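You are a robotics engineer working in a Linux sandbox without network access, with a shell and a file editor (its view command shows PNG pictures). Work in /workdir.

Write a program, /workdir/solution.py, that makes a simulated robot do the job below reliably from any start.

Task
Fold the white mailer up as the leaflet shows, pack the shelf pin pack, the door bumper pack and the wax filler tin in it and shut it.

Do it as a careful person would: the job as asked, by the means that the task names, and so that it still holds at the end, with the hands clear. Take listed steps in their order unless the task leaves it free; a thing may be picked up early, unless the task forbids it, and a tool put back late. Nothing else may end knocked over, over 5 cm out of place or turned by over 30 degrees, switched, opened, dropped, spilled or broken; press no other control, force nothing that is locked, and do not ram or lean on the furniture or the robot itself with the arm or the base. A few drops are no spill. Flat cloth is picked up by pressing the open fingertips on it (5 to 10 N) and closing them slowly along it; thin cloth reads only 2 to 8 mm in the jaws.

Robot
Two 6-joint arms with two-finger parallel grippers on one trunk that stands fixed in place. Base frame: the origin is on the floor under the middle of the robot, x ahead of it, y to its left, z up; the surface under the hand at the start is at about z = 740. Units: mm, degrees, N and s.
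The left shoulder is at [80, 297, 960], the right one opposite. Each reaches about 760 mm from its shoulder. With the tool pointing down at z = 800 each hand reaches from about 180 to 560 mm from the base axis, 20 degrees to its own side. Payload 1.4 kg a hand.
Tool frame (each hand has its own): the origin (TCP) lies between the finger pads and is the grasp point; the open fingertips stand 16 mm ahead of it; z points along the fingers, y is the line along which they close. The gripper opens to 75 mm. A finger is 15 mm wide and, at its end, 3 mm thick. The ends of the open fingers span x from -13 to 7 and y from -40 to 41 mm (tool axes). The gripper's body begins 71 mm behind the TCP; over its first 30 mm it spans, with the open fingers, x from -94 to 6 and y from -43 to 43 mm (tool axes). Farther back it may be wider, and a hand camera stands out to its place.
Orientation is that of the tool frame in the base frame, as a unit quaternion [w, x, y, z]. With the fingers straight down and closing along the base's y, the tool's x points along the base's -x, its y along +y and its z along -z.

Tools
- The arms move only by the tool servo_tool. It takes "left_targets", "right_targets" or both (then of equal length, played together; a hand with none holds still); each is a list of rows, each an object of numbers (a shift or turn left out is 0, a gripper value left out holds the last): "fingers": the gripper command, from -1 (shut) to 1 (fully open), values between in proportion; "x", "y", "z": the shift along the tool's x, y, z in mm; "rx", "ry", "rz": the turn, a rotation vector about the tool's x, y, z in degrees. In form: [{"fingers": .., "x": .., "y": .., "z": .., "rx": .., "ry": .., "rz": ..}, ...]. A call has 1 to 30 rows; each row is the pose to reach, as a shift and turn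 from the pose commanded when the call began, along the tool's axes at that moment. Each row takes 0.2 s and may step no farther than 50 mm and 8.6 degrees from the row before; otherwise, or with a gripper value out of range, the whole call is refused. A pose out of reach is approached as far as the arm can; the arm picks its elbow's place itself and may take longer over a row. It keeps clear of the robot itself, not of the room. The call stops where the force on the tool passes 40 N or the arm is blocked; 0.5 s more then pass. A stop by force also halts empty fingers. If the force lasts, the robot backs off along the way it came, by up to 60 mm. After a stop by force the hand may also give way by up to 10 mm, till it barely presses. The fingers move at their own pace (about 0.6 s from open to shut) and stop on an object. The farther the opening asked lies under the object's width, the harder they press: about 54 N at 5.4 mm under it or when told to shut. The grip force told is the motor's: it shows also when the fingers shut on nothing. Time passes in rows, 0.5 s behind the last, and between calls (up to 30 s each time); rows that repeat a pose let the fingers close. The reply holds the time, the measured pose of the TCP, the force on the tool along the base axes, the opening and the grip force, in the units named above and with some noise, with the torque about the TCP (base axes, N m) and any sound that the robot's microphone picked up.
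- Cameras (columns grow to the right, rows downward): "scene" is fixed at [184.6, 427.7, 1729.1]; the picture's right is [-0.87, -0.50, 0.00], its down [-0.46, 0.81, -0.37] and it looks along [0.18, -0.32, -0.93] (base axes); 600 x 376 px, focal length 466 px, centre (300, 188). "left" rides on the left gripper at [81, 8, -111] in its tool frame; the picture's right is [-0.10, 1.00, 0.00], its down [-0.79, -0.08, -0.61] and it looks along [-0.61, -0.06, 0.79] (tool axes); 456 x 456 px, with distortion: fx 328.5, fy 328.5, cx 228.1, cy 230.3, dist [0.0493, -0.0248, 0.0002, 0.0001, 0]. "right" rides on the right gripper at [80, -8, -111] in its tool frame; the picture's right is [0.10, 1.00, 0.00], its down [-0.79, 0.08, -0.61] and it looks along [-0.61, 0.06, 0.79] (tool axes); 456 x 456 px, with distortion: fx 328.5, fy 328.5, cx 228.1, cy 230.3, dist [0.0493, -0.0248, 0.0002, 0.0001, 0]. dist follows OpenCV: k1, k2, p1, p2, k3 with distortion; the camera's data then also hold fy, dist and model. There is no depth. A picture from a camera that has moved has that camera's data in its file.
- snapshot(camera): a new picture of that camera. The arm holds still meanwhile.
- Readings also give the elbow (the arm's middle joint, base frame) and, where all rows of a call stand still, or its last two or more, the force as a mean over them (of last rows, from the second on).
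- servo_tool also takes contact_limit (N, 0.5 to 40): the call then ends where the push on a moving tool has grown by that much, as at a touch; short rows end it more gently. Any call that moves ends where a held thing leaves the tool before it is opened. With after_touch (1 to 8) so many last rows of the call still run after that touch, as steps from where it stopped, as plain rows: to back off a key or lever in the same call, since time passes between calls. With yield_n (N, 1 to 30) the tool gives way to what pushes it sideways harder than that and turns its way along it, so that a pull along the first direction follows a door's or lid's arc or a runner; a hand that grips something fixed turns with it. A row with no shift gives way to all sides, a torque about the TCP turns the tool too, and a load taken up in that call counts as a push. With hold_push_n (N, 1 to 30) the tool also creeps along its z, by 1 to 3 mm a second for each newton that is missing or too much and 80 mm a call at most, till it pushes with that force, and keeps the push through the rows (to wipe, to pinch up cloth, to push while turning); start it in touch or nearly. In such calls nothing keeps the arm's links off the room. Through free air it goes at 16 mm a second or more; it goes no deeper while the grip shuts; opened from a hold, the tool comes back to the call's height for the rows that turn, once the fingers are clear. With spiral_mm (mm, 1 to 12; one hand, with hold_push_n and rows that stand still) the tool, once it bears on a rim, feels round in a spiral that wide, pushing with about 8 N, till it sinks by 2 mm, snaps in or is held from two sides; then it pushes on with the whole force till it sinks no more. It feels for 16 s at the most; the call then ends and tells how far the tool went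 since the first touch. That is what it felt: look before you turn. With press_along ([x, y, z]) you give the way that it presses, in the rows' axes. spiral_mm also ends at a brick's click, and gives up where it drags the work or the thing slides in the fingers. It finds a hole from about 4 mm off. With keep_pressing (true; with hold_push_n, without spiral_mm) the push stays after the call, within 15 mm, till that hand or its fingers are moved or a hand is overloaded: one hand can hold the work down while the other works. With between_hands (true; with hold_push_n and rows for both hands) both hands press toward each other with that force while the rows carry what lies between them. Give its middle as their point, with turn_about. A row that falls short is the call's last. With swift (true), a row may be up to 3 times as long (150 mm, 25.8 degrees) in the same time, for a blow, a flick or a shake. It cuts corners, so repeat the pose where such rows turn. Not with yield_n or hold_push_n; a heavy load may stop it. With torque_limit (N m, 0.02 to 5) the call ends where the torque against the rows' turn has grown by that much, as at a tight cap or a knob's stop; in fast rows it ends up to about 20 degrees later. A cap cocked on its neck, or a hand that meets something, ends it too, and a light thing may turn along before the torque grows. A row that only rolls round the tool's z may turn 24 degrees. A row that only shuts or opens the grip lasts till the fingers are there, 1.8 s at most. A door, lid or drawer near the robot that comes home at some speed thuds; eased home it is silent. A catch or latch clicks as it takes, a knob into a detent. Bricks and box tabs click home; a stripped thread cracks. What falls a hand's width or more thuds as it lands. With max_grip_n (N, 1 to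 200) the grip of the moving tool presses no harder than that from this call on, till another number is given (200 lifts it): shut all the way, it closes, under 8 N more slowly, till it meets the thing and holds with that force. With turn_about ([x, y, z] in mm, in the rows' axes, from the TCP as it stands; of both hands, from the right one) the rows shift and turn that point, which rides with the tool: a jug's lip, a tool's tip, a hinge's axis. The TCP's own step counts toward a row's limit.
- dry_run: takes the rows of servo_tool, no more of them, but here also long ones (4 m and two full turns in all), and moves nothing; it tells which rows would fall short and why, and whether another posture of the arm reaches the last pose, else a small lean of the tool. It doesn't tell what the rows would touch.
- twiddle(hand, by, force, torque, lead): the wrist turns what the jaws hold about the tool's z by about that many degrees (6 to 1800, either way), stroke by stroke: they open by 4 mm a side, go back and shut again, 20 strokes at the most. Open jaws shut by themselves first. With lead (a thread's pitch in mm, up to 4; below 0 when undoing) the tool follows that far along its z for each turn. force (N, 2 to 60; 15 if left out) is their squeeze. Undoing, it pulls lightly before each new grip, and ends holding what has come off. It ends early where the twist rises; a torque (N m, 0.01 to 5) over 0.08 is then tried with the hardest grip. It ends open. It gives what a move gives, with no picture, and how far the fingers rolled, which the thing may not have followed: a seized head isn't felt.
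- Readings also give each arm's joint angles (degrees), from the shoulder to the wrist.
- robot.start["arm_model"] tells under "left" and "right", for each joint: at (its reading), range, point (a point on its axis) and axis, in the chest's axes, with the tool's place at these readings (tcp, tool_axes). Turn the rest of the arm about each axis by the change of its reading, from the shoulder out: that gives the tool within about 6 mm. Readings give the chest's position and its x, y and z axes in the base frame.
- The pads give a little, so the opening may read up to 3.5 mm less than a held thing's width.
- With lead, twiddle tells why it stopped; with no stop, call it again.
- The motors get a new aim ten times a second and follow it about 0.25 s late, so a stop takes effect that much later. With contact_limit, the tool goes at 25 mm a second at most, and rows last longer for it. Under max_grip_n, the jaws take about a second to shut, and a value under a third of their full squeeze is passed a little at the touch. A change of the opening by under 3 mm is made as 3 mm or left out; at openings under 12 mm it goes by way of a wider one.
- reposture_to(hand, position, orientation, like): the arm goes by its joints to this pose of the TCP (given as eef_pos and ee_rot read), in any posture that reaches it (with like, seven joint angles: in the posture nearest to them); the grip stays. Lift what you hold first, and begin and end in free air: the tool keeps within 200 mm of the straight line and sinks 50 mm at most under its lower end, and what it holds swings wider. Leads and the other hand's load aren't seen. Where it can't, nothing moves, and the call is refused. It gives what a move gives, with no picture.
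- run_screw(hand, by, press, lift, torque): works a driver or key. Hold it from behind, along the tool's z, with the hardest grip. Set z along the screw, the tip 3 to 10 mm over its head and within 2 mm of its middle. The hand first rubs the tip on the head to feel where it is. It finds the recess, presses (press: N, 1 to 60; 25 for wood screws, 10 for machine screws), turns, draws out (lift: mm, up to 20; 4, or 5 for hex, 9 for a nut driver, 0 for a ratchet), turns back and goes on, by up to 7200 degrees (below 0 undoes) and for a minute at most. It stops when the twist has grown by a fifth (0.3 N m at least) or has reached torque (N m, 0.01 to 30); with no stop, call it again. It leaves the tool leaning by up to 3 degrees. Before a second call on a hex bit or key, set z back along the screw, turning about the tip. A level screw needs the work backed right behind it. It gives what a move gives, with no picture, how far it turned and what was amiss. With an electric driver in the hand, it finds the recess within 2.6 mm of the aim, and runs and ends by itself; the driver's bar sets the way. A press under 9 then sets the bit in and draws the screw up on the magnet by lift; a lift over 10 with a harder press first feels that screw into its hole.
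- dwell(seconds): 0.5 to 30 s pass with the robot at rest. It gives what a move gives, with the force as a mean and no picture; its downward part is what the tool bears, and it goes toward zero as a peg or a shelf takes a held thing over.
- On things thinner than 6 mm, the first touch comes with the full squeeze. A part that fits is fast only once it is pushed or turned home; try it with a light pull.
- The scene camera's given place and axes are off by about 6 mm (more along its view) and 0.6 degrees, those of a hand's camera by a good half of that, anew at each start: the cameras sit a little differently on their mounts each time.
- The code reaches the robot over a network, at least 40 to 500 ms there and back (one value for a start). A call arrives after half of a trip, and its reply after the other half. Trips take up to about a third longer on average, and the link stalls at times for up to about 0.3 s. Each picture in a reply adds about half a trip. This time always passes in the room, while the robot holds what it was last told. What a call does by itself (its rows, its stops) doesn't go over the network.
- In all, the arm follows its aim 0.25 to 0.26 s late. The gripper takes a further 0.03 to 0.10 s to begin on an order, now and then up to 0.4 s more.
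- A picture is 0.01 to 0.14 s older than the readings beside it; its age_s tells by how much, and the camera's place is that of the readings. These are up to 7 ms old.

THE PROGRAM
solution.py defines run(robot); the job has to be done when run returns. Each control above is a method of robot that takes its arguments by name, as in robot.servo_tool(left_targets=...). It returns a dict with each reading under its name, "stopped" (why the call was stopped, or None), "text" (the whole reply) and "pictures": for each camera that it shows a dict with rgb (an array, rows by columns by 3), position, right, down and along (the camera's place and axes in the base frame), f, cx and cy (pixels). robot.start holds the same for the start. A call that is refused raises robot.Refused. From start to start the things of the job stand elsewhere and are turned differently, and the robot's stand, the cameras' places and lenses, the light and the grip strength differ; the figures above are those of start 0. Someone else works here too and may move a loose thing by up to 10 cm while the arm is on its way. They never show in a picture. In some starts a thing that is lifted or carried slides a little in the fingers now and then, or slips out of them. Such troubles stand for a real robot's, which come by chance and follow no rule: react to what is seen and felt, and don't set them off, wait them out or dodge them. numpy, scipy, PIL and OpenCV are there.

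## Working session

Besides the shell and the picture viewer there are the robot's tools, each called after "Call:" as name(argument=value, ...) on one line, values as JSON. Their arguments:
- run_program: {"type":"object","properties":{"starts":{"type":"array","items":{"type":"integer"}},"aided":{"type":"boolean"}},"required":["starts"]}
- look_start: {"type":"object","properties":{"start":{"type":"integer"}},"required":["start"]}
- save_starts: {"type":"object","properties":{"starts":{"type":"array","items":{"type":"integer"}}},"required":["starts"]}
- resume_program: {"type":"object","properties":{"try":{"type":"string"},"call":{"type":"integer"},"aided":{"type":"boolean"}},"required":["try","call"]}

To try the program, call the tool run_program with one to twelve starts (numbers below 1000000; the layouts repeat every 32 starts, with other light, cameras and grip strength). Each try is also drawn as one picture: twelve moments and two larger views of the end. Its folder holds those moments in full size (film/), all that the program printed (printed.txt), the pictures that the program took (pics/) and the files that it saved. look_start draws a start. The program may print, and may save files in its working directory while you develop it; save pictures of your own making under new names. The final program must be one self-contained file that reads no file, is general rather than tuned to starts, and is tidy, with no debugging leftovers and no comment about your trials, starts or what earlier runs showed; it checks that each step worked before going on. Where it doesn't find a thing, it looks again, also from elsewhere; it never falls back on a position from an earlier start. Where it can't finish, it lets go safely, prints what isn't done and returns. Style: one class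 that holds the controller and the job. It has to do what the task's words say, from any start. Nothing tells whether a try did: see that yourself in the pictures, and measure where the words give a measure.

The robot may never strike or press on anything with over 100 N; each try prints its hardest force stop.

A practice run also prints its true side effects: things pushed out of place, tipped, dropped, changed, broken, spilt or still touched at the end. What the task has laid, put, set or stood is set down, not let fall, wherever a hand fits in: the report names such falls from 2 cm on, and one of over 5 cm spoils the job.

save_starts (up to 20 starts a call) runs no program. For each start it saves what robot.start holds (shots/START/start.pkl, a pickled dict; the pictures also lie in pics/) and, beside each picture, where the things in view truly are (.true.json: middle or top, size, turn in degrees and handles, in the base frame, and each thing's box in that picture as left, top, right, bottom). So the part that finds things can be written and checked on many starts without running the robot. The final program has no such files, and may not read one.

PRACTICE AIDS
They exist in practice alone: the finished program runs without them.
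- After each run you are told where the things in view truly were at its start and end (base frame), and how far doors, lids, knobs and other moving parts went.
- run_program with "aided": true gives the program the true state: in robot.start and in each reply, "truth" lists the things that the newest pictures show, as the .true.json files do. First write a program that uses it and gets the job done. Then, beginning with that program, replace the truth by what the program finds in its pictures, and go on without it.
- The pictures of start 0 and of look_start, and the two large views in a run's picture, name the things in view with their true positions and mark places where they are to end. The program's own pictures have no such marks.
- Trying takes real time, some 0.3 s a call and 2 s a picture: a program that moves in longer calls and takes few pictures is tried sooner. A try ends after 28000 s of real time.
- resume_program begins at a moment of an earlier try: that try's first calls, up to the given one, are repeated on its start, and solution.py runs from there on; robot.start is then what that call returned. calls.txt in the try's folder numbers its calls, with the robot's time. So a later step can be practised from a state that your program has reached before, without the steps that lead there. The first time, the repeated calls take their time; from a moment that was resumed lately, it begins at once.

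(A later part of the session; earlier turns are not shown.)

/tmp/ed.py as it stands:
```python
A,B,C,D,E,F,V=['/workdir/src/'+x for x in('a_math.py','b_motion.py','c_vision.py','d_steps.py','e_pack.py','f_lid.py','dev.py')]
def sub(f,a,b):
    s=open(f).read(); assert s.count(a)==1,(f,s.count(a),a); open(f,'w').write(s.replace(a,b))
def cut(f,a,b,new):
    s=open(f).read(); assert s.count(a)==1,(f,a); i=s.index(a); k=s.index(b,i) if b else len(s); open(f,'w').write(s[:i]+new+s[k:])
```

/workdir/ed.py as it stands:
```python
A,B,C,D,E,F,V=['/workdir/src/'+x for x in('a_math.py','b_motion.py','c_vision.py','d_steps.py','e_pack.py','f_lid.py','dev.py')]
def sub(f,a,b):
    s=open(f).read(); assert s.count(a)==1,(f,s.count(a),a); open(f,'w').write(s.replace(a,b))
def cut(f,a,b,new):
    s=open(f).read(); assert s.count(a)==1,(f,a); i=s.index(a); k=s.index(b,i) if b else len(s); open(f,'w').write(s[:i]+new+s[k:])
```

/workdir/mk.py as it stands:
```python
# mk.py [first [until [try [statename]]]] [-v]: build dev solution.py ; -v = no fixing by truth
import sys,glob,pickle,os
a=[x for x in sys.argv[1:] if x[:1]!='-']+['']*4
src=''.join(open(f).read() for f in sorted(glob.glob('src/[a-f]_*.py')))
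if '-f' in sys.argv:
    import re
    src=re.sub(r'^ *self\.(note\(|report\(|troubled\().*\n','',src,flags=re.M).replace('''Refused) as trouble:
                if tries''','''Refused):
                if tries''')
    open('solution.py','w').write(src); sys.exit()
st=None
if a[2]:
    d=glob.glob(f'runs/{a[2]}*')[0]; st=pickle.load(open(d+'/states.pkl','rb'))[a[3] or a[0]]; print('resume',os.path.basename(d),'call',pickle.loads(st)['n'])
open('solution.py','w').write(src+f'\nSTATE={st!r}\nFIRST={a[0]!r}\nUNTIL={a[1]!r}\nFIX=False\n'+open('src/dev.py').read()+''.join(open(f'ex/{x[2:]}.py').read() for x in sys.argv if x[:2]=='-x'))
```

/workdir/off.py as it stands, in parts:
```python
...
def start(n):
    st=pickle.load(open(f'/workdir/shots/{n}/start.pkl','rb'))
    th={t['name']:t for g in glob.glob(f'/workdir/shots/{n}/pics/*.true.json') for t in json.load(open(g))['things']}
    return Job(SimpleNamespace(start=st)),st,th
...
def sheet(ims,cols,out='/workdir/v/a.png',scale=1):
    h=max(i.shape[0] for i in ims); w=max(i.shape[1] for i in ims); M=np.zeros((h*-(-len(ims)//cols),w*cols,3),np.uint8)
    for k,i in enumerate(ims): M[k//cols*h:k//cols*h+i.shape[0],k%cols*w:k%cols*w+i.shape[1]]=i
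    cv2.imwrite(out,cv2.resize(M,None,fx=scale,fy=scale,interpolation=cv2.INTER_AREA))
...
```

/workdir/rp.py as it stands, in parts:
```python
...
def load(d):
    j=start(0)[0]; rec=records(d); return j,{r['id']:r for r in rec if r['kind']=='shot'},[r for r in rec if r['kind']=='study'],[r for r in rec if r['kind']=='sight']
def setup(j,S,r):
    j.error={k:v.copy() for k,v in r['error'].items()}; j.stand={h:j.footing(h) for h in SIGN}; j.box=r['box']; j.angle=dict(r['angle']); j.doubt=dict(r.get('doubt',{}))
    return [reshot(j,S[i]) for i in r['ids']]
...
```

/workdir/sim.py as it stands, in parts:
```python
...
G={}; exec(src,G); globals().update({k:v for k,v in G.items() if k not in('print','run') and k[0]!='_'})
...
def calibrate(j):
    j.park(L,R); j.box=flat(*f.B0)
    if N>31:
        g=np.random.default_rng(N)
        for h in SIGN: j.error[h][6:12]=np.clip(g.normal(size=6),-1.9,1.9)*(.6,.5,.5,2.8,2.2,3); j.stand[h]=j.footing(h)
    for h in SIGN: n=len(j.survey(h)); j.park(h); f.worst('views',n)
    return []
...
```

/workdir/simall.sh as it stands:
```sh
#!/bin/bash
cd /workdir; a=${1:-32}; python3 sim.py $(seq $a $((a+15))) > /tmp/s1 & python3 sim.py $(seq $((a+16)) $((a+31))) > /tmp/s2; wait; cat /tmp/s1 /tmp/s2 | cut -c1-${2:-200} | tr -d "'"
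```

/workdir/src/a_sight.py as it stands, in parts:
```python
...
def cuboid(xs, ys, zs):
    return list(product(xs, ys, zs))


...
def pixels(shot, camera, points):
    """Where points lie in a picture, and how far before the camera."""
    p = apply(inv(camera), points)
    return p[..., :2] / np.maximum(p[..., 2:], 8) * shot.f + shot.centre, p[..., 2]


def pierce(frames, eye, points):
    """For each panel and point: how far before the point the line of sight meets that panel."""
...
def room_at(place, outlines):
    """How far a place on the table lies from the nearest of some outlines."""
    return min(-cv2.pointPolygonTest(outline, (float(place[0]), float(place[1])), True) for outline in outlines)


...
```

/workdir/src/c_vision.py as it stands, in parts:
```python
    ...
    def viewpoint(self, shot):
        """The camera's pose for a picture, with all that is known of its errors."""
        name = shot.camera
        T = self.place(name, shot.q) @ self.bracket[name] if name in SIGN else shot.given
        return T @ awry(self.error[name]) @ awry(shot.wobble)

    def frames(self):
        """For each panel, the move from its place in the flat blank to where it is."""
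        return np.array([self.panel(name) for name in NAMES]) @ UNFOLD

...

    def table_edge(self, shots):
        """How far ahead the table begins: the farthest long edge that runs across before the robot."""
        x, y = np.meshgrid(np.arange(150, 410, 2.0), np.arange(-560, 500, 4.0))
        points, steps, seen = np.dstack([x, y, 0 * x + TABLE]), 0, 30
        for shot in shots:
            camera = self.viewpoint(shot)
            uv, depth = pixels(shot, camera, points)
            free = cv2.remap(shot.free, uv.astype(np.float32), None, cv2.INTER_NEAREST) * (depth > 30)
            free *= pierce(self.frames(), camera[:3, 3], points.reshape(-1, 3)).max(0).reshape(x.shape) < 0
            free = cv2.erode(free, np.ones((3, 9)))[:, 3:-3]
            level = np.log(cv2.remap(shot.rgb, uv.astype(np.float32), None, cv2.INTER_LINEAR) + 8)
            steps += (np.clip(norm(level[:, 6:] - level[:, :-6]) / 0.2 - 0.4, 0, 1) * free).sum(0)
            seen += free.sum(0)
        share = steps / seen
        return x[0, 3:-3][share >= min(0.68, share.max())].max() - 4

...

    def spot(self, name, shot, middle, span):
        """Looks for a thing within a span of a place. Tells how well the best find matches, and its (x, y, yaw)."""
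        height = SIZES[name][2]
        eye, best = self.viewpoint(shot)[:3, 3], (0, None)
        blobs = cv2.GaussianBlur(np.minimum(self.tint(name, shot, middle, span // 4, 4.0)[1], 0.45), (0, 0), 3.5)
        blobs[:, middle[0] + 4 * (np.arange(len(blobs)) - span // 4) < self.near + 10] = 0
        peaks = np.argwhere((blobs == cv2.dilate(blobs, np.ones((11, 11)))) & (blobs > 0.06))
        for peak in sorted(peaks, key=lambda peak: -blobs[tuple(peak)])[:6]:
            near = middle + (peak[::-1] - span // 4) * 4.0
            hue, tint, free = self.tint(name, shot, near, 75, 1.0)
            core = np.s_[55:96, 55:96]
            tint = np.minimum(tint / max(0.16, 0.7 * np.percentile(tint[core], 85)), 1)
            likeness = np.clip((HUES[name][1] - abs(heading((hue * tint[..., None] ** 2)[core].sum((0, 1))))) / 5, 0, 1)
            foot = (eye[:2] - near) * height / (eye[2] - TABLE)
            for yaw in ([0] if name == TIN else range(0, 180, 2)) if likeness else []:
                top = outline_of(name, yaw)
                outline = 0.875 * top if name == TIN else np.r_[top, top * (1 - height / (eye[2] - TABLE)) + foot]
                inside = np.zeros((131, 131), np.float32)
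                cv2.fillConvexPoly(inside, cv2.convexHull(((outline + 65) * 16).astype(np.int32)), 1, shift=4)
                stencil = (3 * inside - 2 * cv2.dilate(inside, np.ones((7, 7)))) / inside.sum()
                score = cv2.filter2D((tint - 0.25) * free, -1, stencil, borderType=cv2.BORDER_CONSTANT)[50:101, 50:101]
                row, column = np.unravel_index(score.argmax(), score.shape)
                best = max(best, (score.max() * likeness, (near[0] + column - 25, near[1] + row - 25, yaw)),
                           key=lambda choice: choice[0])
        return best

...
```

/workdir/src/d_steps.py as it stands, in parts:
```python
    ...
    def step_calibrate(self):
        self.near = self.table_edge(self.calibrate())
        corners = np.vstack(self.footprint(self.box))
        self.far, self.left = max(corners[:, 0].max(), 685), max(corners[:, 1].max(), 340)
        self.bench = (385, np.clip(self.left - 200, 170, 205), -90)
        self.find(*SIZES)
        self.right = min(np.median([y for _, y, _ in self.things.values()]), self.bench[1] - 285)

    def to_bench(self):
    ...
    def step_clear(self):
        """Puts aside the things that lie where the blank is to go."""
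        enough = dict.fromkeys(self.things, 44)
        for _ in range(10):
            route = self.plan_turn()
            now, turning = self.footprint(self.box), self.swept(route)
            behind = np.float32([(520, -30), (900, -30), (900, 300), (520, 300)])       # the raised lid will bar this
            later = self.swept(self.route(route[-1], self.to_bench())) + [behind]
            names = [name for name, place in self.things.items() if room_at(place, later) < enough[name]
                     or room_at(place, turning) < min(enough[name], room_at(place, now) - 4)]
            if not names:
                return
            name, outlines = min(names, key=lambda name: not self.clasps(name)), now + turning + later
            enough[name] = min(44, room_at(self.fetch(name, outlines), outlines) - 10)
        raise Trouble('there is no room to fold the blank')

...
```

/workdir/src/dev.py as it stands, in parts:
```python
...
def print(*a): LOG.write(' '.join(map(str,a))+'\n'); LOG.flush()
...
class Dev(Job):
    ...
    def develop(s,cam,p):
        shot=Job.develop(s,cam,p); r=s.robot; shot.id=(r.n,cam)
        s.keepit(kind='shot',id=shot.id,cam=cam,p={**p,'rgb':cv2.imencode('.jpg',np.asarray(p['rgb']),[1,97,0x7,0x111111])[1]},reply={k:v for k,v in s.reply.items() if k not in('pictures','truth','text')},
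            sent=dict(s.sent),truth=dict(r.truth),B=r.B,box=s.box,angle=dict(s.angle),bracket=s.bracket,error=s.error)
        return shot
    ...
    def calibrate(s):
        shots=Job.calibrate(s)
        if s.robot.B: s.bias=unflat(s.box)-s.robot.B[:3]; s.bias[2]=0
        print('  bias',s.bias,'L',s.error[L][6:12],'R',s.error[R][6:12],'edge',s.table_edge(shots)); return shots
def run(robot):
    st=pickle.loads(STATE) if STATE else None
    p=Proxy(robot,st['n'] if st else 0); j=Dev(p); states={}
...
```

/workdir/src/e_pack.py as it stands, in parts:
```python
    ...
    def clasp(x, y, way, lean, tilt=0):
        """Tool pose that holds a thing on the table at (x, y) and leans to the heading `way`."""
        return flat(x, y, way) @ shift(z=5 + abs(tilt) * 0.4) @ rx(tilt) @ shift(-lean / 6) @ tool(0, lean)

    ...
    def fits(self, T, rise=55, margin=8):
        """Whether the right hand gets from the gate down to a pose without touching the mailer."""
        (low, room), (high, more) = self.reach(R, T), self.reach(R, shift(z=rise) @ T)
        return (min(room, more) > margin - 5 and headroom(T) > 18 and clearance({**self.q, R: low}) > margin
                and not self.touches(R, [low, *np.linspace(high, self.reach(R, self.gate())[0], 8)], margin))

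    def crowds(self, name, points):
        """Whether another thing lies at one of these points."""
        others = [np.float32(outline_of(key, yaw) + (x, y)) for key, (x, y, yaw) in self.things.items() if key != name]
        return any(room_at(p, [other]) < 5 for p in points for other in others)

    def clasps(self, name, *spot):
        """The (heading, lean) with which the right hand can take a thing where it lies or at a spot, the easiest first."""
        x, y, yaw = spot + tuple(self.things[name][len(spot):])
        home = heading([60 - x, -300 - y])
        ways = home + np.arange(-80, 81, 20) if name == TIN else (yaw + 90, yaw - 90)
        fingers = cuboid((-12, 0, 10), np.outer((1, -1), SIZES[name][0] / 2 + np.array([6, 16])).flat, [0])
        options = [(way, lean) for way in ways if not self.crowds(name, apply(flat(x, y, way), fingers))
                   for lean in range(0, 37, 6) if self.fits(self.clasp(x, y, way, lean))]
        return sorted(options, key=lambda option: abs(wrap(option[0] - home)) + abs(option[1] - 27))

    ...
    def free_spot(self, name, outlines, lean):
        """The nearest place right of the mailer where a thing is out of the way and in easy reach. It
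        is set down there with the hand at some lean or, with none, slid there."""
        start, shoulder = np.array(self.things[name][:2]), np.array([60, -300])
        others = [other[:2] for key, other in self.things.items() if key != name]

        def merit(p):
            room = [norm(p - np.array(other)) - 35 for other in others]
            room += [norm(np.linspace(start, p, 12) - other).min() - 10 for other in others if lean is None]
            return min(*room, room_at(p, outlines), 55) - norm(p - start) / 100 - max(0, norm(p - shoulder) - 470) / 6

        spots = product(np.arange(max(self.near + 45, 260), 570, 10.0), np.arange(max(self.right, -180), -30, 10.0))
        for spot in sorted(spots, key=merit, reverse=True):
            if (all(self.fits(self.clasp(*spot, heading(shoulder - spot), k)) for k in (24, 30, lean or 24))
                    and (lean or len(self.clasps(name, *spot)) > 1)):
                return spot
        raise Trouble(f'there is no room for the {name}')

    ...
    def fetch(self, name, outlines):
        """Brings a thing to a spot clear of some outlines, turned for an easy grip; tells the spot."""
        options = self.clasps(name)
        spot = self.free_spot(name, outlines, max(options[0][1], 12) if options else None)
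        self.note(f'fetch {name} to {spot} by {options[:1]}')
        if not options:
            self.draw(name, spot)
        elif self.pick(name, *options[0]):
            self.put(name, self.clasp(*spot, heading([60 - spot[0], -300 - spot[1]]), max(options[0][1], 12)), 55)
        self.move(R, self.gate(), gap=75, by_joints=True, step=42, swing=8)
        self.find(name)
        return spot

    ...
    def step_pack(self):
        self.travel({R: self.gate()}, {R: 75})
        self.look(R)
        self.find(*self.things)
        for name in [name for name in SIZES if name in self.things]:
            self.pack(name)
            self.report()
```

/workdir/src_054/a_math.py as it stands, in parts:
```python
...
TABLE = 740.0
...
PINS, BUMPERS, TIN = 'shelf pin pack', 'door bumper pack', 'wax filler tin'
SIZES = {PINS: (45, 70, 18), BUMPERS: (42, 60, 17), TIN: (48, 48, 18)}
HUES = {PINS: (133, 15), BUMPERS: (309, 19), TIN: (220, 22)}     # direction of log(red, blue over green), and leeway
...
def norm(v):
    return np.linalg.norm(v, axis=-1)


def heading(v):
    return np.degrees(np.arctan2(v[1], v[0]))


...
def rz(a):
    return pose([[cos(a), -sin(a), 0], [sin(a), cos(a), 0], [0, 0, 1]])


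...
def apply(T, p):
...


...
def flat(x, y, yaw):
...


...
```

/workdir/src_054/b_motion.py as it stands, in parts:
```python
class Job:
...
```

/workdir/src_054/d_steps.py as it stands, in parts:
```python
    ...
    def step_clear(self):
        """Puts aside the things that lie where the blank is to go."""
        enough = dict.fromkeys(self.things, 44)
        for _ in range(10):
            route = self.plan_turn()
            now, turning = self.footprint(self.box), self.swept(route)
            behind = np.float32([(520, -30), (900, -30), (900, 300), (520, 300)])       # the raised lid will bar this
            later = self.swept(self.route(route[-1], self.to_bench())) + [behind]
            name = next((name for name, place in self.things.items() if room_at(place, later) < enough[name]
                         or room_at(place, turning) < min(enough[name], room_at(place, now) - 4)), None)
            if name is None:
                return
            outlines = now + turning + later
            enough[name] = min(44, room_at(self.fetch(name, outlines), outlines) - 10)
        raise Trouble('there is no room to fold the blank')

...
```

```bash
cd /workdir && python3 sim.py 58 > /dev/null; f=$(ls -t /tmp/simlog*.txt | head -1); grep -v "look\|gripped\|over\|pinch\|tilted\|squee" $f | sed -n '/== clear/,/== turn/p;/== pack/,/== wings/p' | cut -c1-150; python3 sim.py 46 > /dev/null; f=$(ls -t /tmp/simlog*.txt | head -1); grep "fetch\|==\|sight" $f | sed -n '/== clear/,/== turn/p;/== pack/,/== wings/p' | cut -c1-150; tail -22 sim.py
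```

```text
== clear [18] t=46
[18] fetch shelf pin pack to (np.float64(505.0), np.float64(-72.0)) by [] 
[21] hooked r [177 199 15] e[1 1 1] F[-1 1 1] g2.2/0
[22] drawn r [234 108 15] e[1 1 1] F[-1 1 1] g2.2/0
DRAW
== turn [25] t=63
== pack [295] t=666
[297] fetch shelf pin pack to (np.float64(505.0), np.float64(-72.0)) by [(-216.0, 18)] 
[308] down r [192 108 5] e[1 1 0] F[-1 1 1] g44.0/0
[311] fetch shelf pin pack to (np.float64(555.0), np.float64(-32.0)) by [] 
[314] hooked r [218 72 14] e[-1 0 0] F[-1 1 1] g2.2/0
[315] drawn r [180 122 14] e[1 1 0] F[-1 1 1] g2.2/0
DRAW
[318] shelf pin pack (np.float64(-152.87123394062633), 30) 
[332] down r [-41 6 13] e[1 1 0] F[-1 1 1] g44.0/0
[336] door bumper pack (162.0, 24) 
[348] down r [24 -19 10] e[0 0 0] F[-1 1 1] g41.0/0
[352] wax filler tin (np.float64(-154.47213929596666), 36) 
[362] down r [37 36 10] e[1 1 0] F[-1 1 1] g47.0/0
== wings [366] t=791
== clear [19] t=54
[19] fetch wax filler tin to (np.float64(465.0), np.float64(-80.0)) by [(np.float64(-147.55600937486207), 24)] 
[35] fetch door bumper pack to (np.float64(555.0), np.float64(-80.0)) by [] 
== turn [42] t=94
== pack [301] t=670
[319] fetch door bumper pack to (np.float64(535.0), np.float64(-80.0)) by [] 
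[340] fetch wax filler tin to (np.float64(365.0), np.float64(-80.0)) by [(np.float64(-151.48875370589127), 0)] 
== wings [370] t=795
    j.park(L,R); j.box=flat(*f.B0)
    if N>31:
        g=np.random.default_rng(N)
        for h in SIGN: j.error[h][6:12]=np.clip(g.normal(size=6),-1.9,1.9)*(.6,.5,.5,2.8,2.2,3); j.stand[h]=j.footing(h)
    for h in SIGN: n=len(j.survey(h)); j.park(h); f.worst('views',n)
    return []
def draw(j,name,spot): Job.draw(j,name,spot); f.items[name]['centre']=[*spot,749]; G['print']('DRAW')
Dev.draw=draw
Dev.table_edge=lambda j,shots: f.E
Dev.shoot,Dev.study,Dev.sight,Dev.calibrate=shoot,study,sight,calibrate
EDGE=pickle.load(open('edge.pkl','rb'))
LIM={'room':0,'lean':-3.5,'clear':3,'table':7,'panel':4,'views':6}
for N in map(int,sys.argv[1:] or [18]):
    th={t['name']:t for g in glob.glob(f'shots/{N%32}/pics/*.true.json') for t in json.load(open(g))['things']}
    if N%32==29: th[TIN]=dict(centre=[360,-20,749],yaw=0,size=[48,48,18])
    f=Fake(pickle.load(open(f'shots/{N%32}/start.pkl','rb')),[*th['white mailer']['centre'][:2],th['white mailer']['yaw']],{k:t for k,t in th.items() if k in SIZES})
    f.E=EDGE[N%32]
    at=G['LOG'].tell(); G['run'](f); t=open('/tmp/simlog%d.txt'%__import__('os').getpid()).read()[at:]
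    print(f'#{N}',*[l[:150] for l in t.split('\n') if 'TROUBLE' in l][:1],('FAIL' if 'Trouble' in t else t[t.find('  File'):][-400:]) if '  File' in t else 'ok',round(f.t),'y',round(f.job.bench[1]),'draws',t.count('DRAW'),'fetch',[(w[:4],*[round(float(v)) for v in re.findall(r'-?\d+\.\d+',p)]) for w,p in re.findall(r'fetch (\S+) .*? to (.*?) by',t.replace('float64',''))])
    for st,d in f.rep.items():
        o=[f'{k} {v[0]:.0f} ({v[1]} {v[2]});' for k,v in d.items() if v[0]<LIM[k] and not(k=='panel' and v[1].split(':')[0] in('roll_side','pin','bear','latch','follow','step_lid','carry'))]
        if o: print(f'   {st[5:]:12}',*o)
```

```bash
cd /workdir && cat > /tmp/e6.py <<'E'
import sys; sys.path.insert(0,'/workdir')
from ed import *
sub(E,'''    def clasps(self, name, *spot):''','''    def hemmed(self, name, x, y, way):
        """Whether another thing is in the way of the fingers that take this one."""
        aside = np.outer((1, -1), SIZES[name][0] / 2 + np.array([6, 16])).flat
        return self.crowds(name, apply(flat(x, y, way), cuboid((-12, 0, 10), aside, [0])))

    def clasps(self, name, *spot):''')
sub(E,"""        fingers = cuboid((-12, 0, 10), np.outer((1, -1), SIZES[name][0] / 2 + np.array([6, 16])).flat, [0])
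        options = [(way, lean) for way in ways if not self.crowds(name, apply(flat(x, y, way), fingers))
""","""        options = [(way, lean) for way in ways if not self.hemmed(name, x, y, way)
""")
sub(E,"""            if (all(self.fits(self.clasp(*spot, heading(shoulder - spot), k)) for k in (24, 30, lean or 24))
                    and (lean or len(self.clasps(name, *spot)) > 1)):
""","""            way = heading(shoulder - spot)
            if (not self.hemmed(name, *spot, way) and all(self.fits(self.clasp(*spot, way, k)) for k in (24, 30, lean or 24))
                    and (lean or len(self.clasps(name, *spot)) > 1)):
""")
E
python3 /tmp/e6.py; python3 mk.py; ./simall.sh 64 | cut -c1-200 | grep -v "draws [01] fetch \[\(([a-z]*, [0-9]*, -[0-9]*)\)*\]$"
```

```text
#64 ok 929 y 205 draws 0 fetch [(door, 290, -60), (wax, 430, -80), (wax, 360, -80)]
#65 ok 914 y 170 draws 2 fetch [(shel, 295, -83), (door, 495, -133)]
   calibrate    views 5 (calibrate:80 );
#68 ok 915 y 205 draws 1 fetch [(shel, 475, -80), (door, 565, -80)]
#69 ok 915 y 205 draws 1 fetch [(shel, 380, -78), (door, 480, -108)]
#70 ok 918 y 205 draws 1 fetch [(shel, 400, -80), (wax, 270, -40), (door, 490, -80)]
   calibrate    views 5 (calibrate:80 );
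#77 ok 920 y 170 draws 2 fetch [(door, 495, -137), (wax, 495, -127)]
   pack         panel 4 (put:1520 r tuck body);
#78 ok 981 y 205 draws 2 fetch [(wax, 465, -80), (door, 555, -80), (door, 535, -80), (wax, 365, -80)]
#85 ok 920 y 205 draws 2 fetch [(shel, 375, -80), (door, 465, -70), (door, 385, -80)]
#86 ok 920 y 205 draws 1 fetch [(wax, 525, -80), (shel, 295, -60)]
   calibrate    views 4 (calibrate:80 );
#90 ok 916 y 205 draws 1 fetch [(shel, 495, -72), (shel, 495, -82)]
#91   [307] TROUBLE there is no room for the door bumper pack @ free_spot:1549 fetch:1577 pack:1595 step_pack:1622 FAIL 699 y 205 draws 1 fetch [(door, 535, -80), (shel, 485, -80)]
#93 ok 934 y 205 draws 1 fetch [(door, 475, -80), (wax, 355, -80), (shel, 555, -80)]
   calibrate    views 5 (calibrate:80 );
```

```bash
cd /workdir && cat > /tmp/e7.py <<'E'
import sys; sys.path.insert(0,'/workdir')
from ed import *
sub(D,"""            names = [name for name, place in self.things.items() if room_at(place, later) < enough[name]
                     or room_at(place, turning) < min(enough[name], room_at(place, now) - 4)]
            if not names:
                return
            name, outlines = min(names, key=lambda name: not self.clasps(name)), now + turning + later
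""","""            name = next((name for name, place in self.things.items() if room_at(place, later) < enough[name]
                         or room_at(place, turning) < min(enough[name], room_at(place, now) - 4)), None)
            if name is None:
                return
            outlines = now + turning + later
""")
sub(E,'''        """Brings a thing to a spot clear of some outlines, turned for an easy grip; tells the spot."""
        options = self.clasps(name)
''','''        """Brings a thing to a spot clear of some outlines, turned for an easy grip, or else the
        thing that hems it in; tells the spot."""
        x, y, yaw = self.things[name]
        if name != TIN and self.hemmed(name, x, y, yaw + 90):
            nearest = sorted(self.things, key=lambda other: norm(np.subtract(self.things[other][:2], (x, y))))[1]
            name = nearest if self.clasps(nearest) else name
        options = self.clasps(name)
''')
E
python3 /tmp/e7.py; python3 mk.py; ./simall.sh 64 | cut -c1-200 | grep -v "draws [01] fetch \[\(([a-z]*, [0-9]*, -[0-9]*)\)*\]$"
```

```text
#64 ok 929 y 205 draws 0 fetch [(door, 290, -60), (wax, 430, -80), (wax, 360, -80)]
#65 ok 914 y 170 draws 2 fetch [(shel, 295, -83), (door, 495, -133)]
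   calibrate    views 5 (calibrate:80 );
#68 ok 915 y 205 draws 1 fetch [(shel, 475, -80), (door, 565, -80)]
#69 ok 915 y 205 draws 1 fetch [(shel, 380, -78), (door, 480, -108)]
#70 ok 918 y 205 draws 1 fetch [(shel, 400, -80), (door, 490, -80), (wax, 270, -40)]
   calibrate    views 5 (calibrate:80 );
#77 ok 920 y 170 draws 2 fetch [(door, 495, -137), (wax, 495, -127)]
   pack         panel 4 (put:1520 r tuck body);
#78 ok 967 y 205 draws 1 fetch [(door, 545, -80), (wax, 455, -80), (wax, 365, -80)]
#85 ok 920 y 205 draws 2 fetch [(shel, 375, -80), (door, 465, -70), (door, 385, -80)]
#86 ok 920 y 205 draws 1 fetch [(wax, 525, -80), (shel, 295, -60)]
   calibrate    views 4 (calibrate:80 );
#90 ok 916 y 205 draws 1 fetch [(shel, 495, -72), (shel, 495, -82)]
#91   [307] TROUBLE there is no room for the door bumper pack @ free_spot:1549 fetch:1582 pack:1600 step_pack:1627 FAIL 699 y 205 draws 1 fetch [(door, 535, -80), (shel, 485, -80)]
#93 ok 934 y 205 draws 1 fetch [(shel, 475, -80), (door, 565, -80), (wax, 355, -80)]
   calibrate    views 5 (calibrate:80 );
```

```bash
cd /workdir && python3 sim.py 91 >/dev/null; f=$(ls -t /tmp/simlog*.txt | head -1); grep "fetch\|==\|TROUB" $f | sed -n '/== clear/,/== turn/p;/== pack/,/== wings/p' | cut -c1-150; python3 - <<'E'
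import json,glob,pickle
E=pickle.load(open('/workdir/edge.pkl','rb'))
for n in range(32):
    th={t['name']:t for g in glob.glob(f'/workdir/shots/{n}/pics/*.true.json') for t in json.load(open(g))['things']}
    print(n,'E',E[n],*[f"{k[:4]}({t['centre'][0]:.0f},{t['centre'][1]:.0f},{t.get('yaw',0):.0f})" for k,t in th.items() if k in('white mailer','shelf pin pack','door bumper pack','wax filler tin')],end=' | ' if n%2==0 else '\n')
E
```

```text
== clear [17] t=45
[17] fetch door bumper pack to (np.float64(535.0), np.float64(-80.0)) by [] 
== turn [24] t=60
== pack [273] t=615
[275] fetch shelf pin pack to (np.float64(485.0), np.float64(-80.0)) by [(141.0, 12)] 
  [307] TROUBLE there is no room for the door bumper pack @ free_spot:1549 fetch:1582 pack:1600 step_pack:1627
  [316] TROUBLE there is no room for the door bumper pack @ free_spot:1549 fetch:1582 pack:1600 step_pack:1627
  [325] TROUBLE there is no room for the door bumper pack @ free_spot:1549 fetch:1582 pack:1600 step_pack:1627
  File free_spot:1549 < fetch:1582 < pack:1600 < step_pack:1627 < attempt:1812 < run:1938
0 E 200.0 whit(386,249,-96) shel(338,-136,88) door(306,1,-98) wax (428,-44,5) | 1 E 250 whit(377,117,-64) shel(639,-49,-152) door(555,-133,21) wax (351,-133,63)
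2 E 250.0 whit(385,131,-88) shel(647,-148,-142) door(521,-132,-54) wax (406,-170,-44) | 3 E 200 whit(333,212,-89) shel(434,-118,-75) door(235,-15,176) wax (268,-110,-49)
4 E 300.0 whit(451,244,-112) shel(502,-16,177) door(634,-28,-87) wax (381,-123,161) | 5 E 200.0 whit(416,228,-142) shel(336,-6,-27) door(561,-108,-174) wax (290,-115,19)
6 E 200.0 whit(397,219,-47) shel(405,-57,-119) door(619,-42,63) wax (307,-12,-162) | 7 E 250.0 whit(521,139,40) shel(424,-130,85) door(589,-86,-136) wax (267,-66,30)
8 E 300.0 whit(546,96,24) shel(578,-115,97) door(357,-129,-51) wax (366,-211,-95) | 9 E 350.0 whit(476,113,-71) shel(548,-201,-153) door(669,-42,-179) wax (645,-194,-119)
10 E 300.0 whit(398,58,-95) shel(619,-182,78) door(500,-169,114) wax (375,-257,-29) | 11 E 200.0 whit(381,138,-106) shel(522,-171,137) door(425,-126,149) wax (296,-186,-93)
12 E 250.0 whit(421,178,-62) shel(484,-104,-35) door(611,-32,179) wax (359,-113,134) | 13 E 350 whit(445,102,-90) shel(454,-191,59) door(672,-137,171) wax (756,-98,145)
14 E 250.0 whit(416,202,-109) shel(367,-90,-3) door(626,-73,71) wax (469,-40,20) | 15 E 300.0 whit(466,229,-132) shel(570,-86,-107) door(680,-159,-131) wax (383,-91,31)
16 E 250.0 whit(425,143,-45) shel(467,-141,-37) door(654,-86,124) wax (633,-196,-106) | 17 E 300.0 whit(451,139,-70) shel(515,-158,72) door(647,-22,115) wax (412,-134,14)
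18 E 300.0 whit(444,116,-90) shel(561,-162,156) door(611,-77,-87) wax (370,-177,-148) | 19 E 300.0 whit(418,91,-116) shel(673,-225,-7) door(581,-214,-43) wax (438,-181,-116)
20 E 200.0 whit(349,124,-113) shel(578,-256,-59) door(556,-160,-69) wax (365,-166,169) | 21 E 300.0 whit(446,241,-79) shel(372,-35,-64) door(633,1,4) wax (584,-85,-7)
22 E 250.0 whit(391,195,-118) shel(437,-78,46) door(349,-131,93) wax (672,-63,55) | 23 E 200.0 whit(324,100,-94) shel(340,-174,-87) door(541,-128,0) wax (458,-142,-10)
24 E 250 whit(401,188,-149) shel(498,-143,-86) door(499,-223,107) wax (347,-154,-146) | 25 E 350 whit(471,123,-71) shel(579,-210,-154) door(691,-38,128) wax (398,-149,-76)
26 E 350.0 whit(433,180,-92) shel(597,-18,-126) door(563,-112,72) wax (439,-119,-65) | 27 E 250.0 whit(443,181,18) shel(458,-64,51) door(559,-52,41) wax (337,-95,-14)
28 E 250.0 whit(383,93,-84) shel(497,-212,143) door(647,-149,-135) wax (355,-234,-4) | 29 E 300.0 whit(462,302,-123) shel(681,-37,-171) door(489,47,53)
30 E 200.0 whit(321,85,-103) shel(410,-210,120) door(581,-145,97) wax (260,-222,83) | 31 E 250.0 whit(365,203,-77) shel(431,-122,3) door(585,-14,-33) wax (311,-108,-83)
```

```bash
cd /workdir && cat > /tmp/t3.py <<'E'
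import sys; sys.path.insert(0,'/workdir')
from off import *
ims=[]
for n in range(32):
    j,st,th=start(n); s=j.develop('scene',st['pictures']['scene'])
    y,x=np.meshgrid(np.arange(100,-420,-2.0),np.arange(760,180,-2.0))
    uv,_=pixels(s,j.viewpoint(s),np.dstack([x,y,0*x+TABLE]))
    im=np.clip(cv2.remap(s.rgb,uv.astype(np.float32),None,cv2.INTER_LINEAR),0,255).astype(np.uint8)[...,::-1].copy()
    for yy in (-80,-180): cv2.line(im,((100-yy)//2,0),((100-yy)//2,12),(0,255,255),1)
    cv2.putText(im,str(n),(3,284),0,.5,(0,255,255),1); ims.append(im)
sheet(ims,8,scale=.72)
E
python3 /tmp/t3.py
```

```text
(no output)
```

View /workdir/v/a.png

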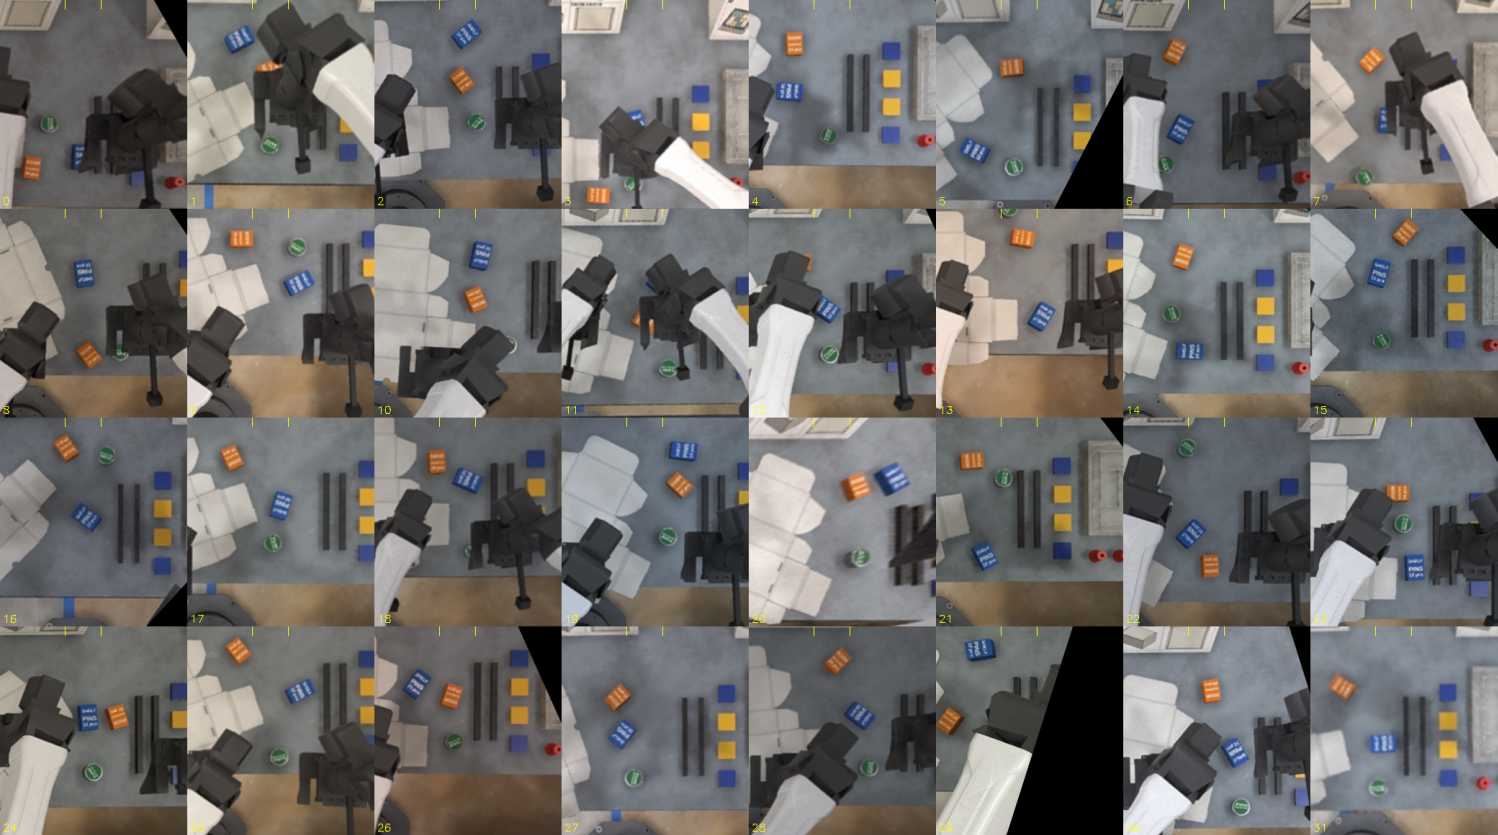

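```bash
cd /workdir && cat > /tmp/e8.py <<'E'
import sys; sys.path.insert(0,'/workdir')
from ed import *
cut(C,"    def table_edge(self, shots):","    def spot(self",'''    def lay_flat(self, shot, x, y, height=0):
        """The logarithms of a picture's colours on a grid over the table, and where nothing hides the view."""
        camera, points = self.viewpoint(shot), np.dstack([x, y, 0 * x + TABLE + height])
        uv, depth = pixels(shot, camera, points)
        free = cv2.remap(shot.free, uv.astype(np.float32), None, cv2.INTER_NEAREST) * (depth > 30)
        free *= pierce(self.frames(), camera[:3, 3], points.reshape(-1, 3)).max(0).reshape(x.shape) < 0
        return np.log(cv2.remap(shot.rgb, uv.astype(np.float32), None, cv2.INTER_LINEAR) + 8), free

    def table_edge(self, shots):
        """How far ahead the table begins: the farthest long edge that runs across before the robot."""
        x, y = np.meshgrid(np.arange(150, 410, 2.0), np.arange(-560, 500, 4.0))
        steps, seen = 0, 30
        for level, free in (self.lay_flat(shot, x, y) for shot in shots):
            free = cv2.erode(free, np.ones((3, 9)))[:, 3:-3]
            steps += (np.clip(norm(level[:, 6:] - level[:, :-6]) / 0.2 - 0.4, 0, 1) * free).sum(0)
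            seen += free.sum(0)
        share = steps / seen
        return x[0, 3:-3][share >= min(0.68, share.max())].max() - 4

    def table_side(self, shots):
        """How far to the right the table is seen to be free of the dark strips that lie there."""
        x, y = np.meshgrid(self.near + np.arange(100, 300, 4.0), np.arange(-90, -240, -3.0))
        dark, seen = 0, 0
        for level, free in (self.lay_flat(shot, x, y) for shot in shots):
            if free.sum() > 300:
                dark += ((level.max(2) < np.percentile(level.max(2)[free > 0], 70) - 0.4) * free).sum(1)
                seen += free.sum(1)
        return y[np.logical_or(dark > 0.45 * seen, seen < 20)].max(initial=y.min())

    def tint(self, name, shot, middle, cells, size):
        """The picture laid flat at the height of a thing's top: its hues, how much of that thing's colour
        they hold, and where nothing hides the view."""
        steps = (np.arange(2 * cells + 1) - cells) * size
        level, free = self.lay_flat(shot, *np.meshgrid(middle[0] + steps, middle[1] + steps), SIZES[name][2])
        hue = level[..., ::2] - level[..., 1:2]
        hue = (hue - (np.median(hue[free > 0], 0) if free.any() else 0)) @ rz(HUES[name][0])[:2, :2]
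        return hue, (np.maximum(hue[..., 0] - 1.5 * abs(hue[..., 1]), 0) * free).astype(np.float32), free.astype(np.float32)

''')
sub(D,"""        self.near = self.table_edge(self.calibrate())
""","""        shots = self.calibrate()
        self.near = self.table_edge(shots)
""")
sub(D,"""        self.right = min(np.median([y for _, y, _ in self.things.values()]), self.bench[1] - 285)
""","""        self.right = min(self.table_side(shots) + 56, self.bench[1] - 285)
        self.things = {name: self.things[name] for name in SIZES}
""")
sub(E,"""np.arange(max(self.right, -180), -30, 10.0))""","""np.arange(self.right, -30, 10.0))""")
sub(E,"""len(self.clasps(name, *spot)) > 1)):
                return spot
""","""self.clasps(name, *spot))):
                return spot
        self.things[name] = self.things.pop(name)       # the others go first and make room
""")
sub(E,"""        for name in [name for name in SIZES if name in self.things]:""","""        for name in list(self.things):""")
sub(V,"'edge',s.table_edge(shots)); return shots","'edge',s.table_edge(shots)); return shots\n    def table_side(s,shots):\n        y=Job.table_side(s,shots); print('  side',y); return y")
sub('/workdir/sim.py',"Dev.table_edge=lambda j,shots: f.E","Dev.table_edge=lambda j,shots: f.E\nLY=[-185,-285,-285,-185,-185,-185,-185,-235,-335,-285,-335,-285,-185,-285,-185,-185,-235,-285,-235,-285,-335,-135,-235,-235,-285,-285,-185,-235,-285,-135,-285,-185]\nDev.table_side=lambda j,shots: max(-237,LY[N%32]+9)")
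E
python3 /tmp/e8.py; cat > /tmp/t4.py <<'E'
import sys; sys.path.insert(0,'/workdir')
from rp import *
E=pickle.load(open('edge.pkl','rb'))
for d in sorted(glob.glob('runs/05[1-4]*')):
    d=d[5:]; n=int(d.split('start')[1])
    try: j,S,T,G=load(d)
    except Exception as e: continue
    if not G: continue
    r=G[0]; r['doubt']={}; last=r['ids'][0][0]
    ids=[i for i in S if 0<i[0]<last-1]; r=dict(r,ids=ids); shots=setup(j,S,r); j.near=j.table_edge(shots)
    print(n%32,E[n%32],j.near,j.table_side(shots),end=' | ')
E
python3 /tmp/t4.py
```

```text
0 200.0 206.0 -174.0 | 7 250.0 252.0 -183.0 | 8 300.0 300.0 -237.0 | 13 350 354.0 -237.0 | 20 200.0 204.0 -237.0 | 29 300.0 304.0 -129.0 | 0 200.0 206.0 -174.0 | 7 250.0 252.0 -180.0 | 13 350 354.0 -237.0 | 20 200.0 204.0 -237.0 | 0 200.0 206.0 -174.0 | 2 250.0 252.0 -228.0 | 4 300.0 304.0 -177.0 | 7 250.0 252.0 -183.0 | 8 300.0 302.0 -237.0 | 10 300.0 302.0 -237.0 | 13 350 352.0 -237.0 | 20 200.0 202.0 -237.0 | 21 300.0 304.0 -132.0 | 24 250 248.0 -237.0 | 29 300.0 306.0 -129.0 | 5 200.0 202.0 -174.0 | 6 200.0 202.0 -177.0 | 9 350.0 352.0 -237.0 | 11 200.0 204.0 -237.0 | 14 250.0 254.0 -174.0 | 17 300.0 302.0 -237.0 | 21 300.0 304.0 -132.0 | 22 250.0 252.0 -225.0 | 26 350.0 352.0 -180.0 | 27 250.0 250.0 -234.0 | 29 300.0 304.0 -129.0 | 3 200 202.0 -180.0 | 
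```

```bash
cd /workdir && python3 - <<'E'
from ed import *
sub(D,"self.right = min(self.table_side(shots) + 56, self.bench[1] - 285)","self.right = min(self.table_side(shots) + 52, -80)")
sub('/workdir/sim.py',"LY=[-185,-285,-285,-185,-185,-185,-185,-235,","LY=[-185,-235,-235,-185,-185,-185,-185,-185,")
E
python3 mk.py; ./simall.sh 64 | cut -c1-200 | grep -v "draws [01] fetch \[\(([a-z]*, [0-9]*, -[0-9]*)\)*\]$"
```

```text
#64 ok 906 y 205 draws 0 fetch [(door, 470, -124), (wax, 400, -74)]
#65 ok 915 y 170 draws 2 fetch [(shel, 295, -84), (door, 505, -154)]
   calibrate    views 5 (calibrate:80 );
#68 ok 930 y 205 draws 2 fetch [(shel, 465, -74), (door, 545, -124), (shel, 465, -94)]
#69 ok 905 y 205 draws 1 fetch [(shel, 380, -84), (door, 490, -114)]
#70 ok 918 y 205 draws 1 fetch [(shel, 400, -84), (door, 490, -114), (wax, 270, -34)]
   calibrate    views 5 (calibrate:80 );
#77 ok 920 y 170 draws 2 fetch [(door, 515, -185), (wax, 515, -185)]
   pack         panel 4 (put:1530 r tuck body);
#78 ok 934 y 205 draws 1 fetch [(door, 505, -124), (wax, 295, -54)]
#85 ok 920 y 205 draws 2 fetch [(shel, 375, -80), (door, 465, -70), (door, 385, -80)]
#86 ok 922 y 205 draws 1 fetch [(wax, 505, -154), (shel, 435, -104)]
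   calibrate    views 4 (calibrate:80 );
#90 ok 916 y 205 draws 1 fetch [(shel, 495, -74), (shel, 495, -84)]
#91 ok 890 y 205 draws 1 fetch [(door, 505, -154), (shel, 415, -144)]
#93 ok 934 y 205 draws 1 fetch [(shel, 475, -80), (door, 565, -80), (wax, 355, -80)]
   calibrate    views 5 (calibrate:80 );
```

```bash
cd /workdir && rm -rf src_055 && cp -r src src_055
```

```text
(no output)
```

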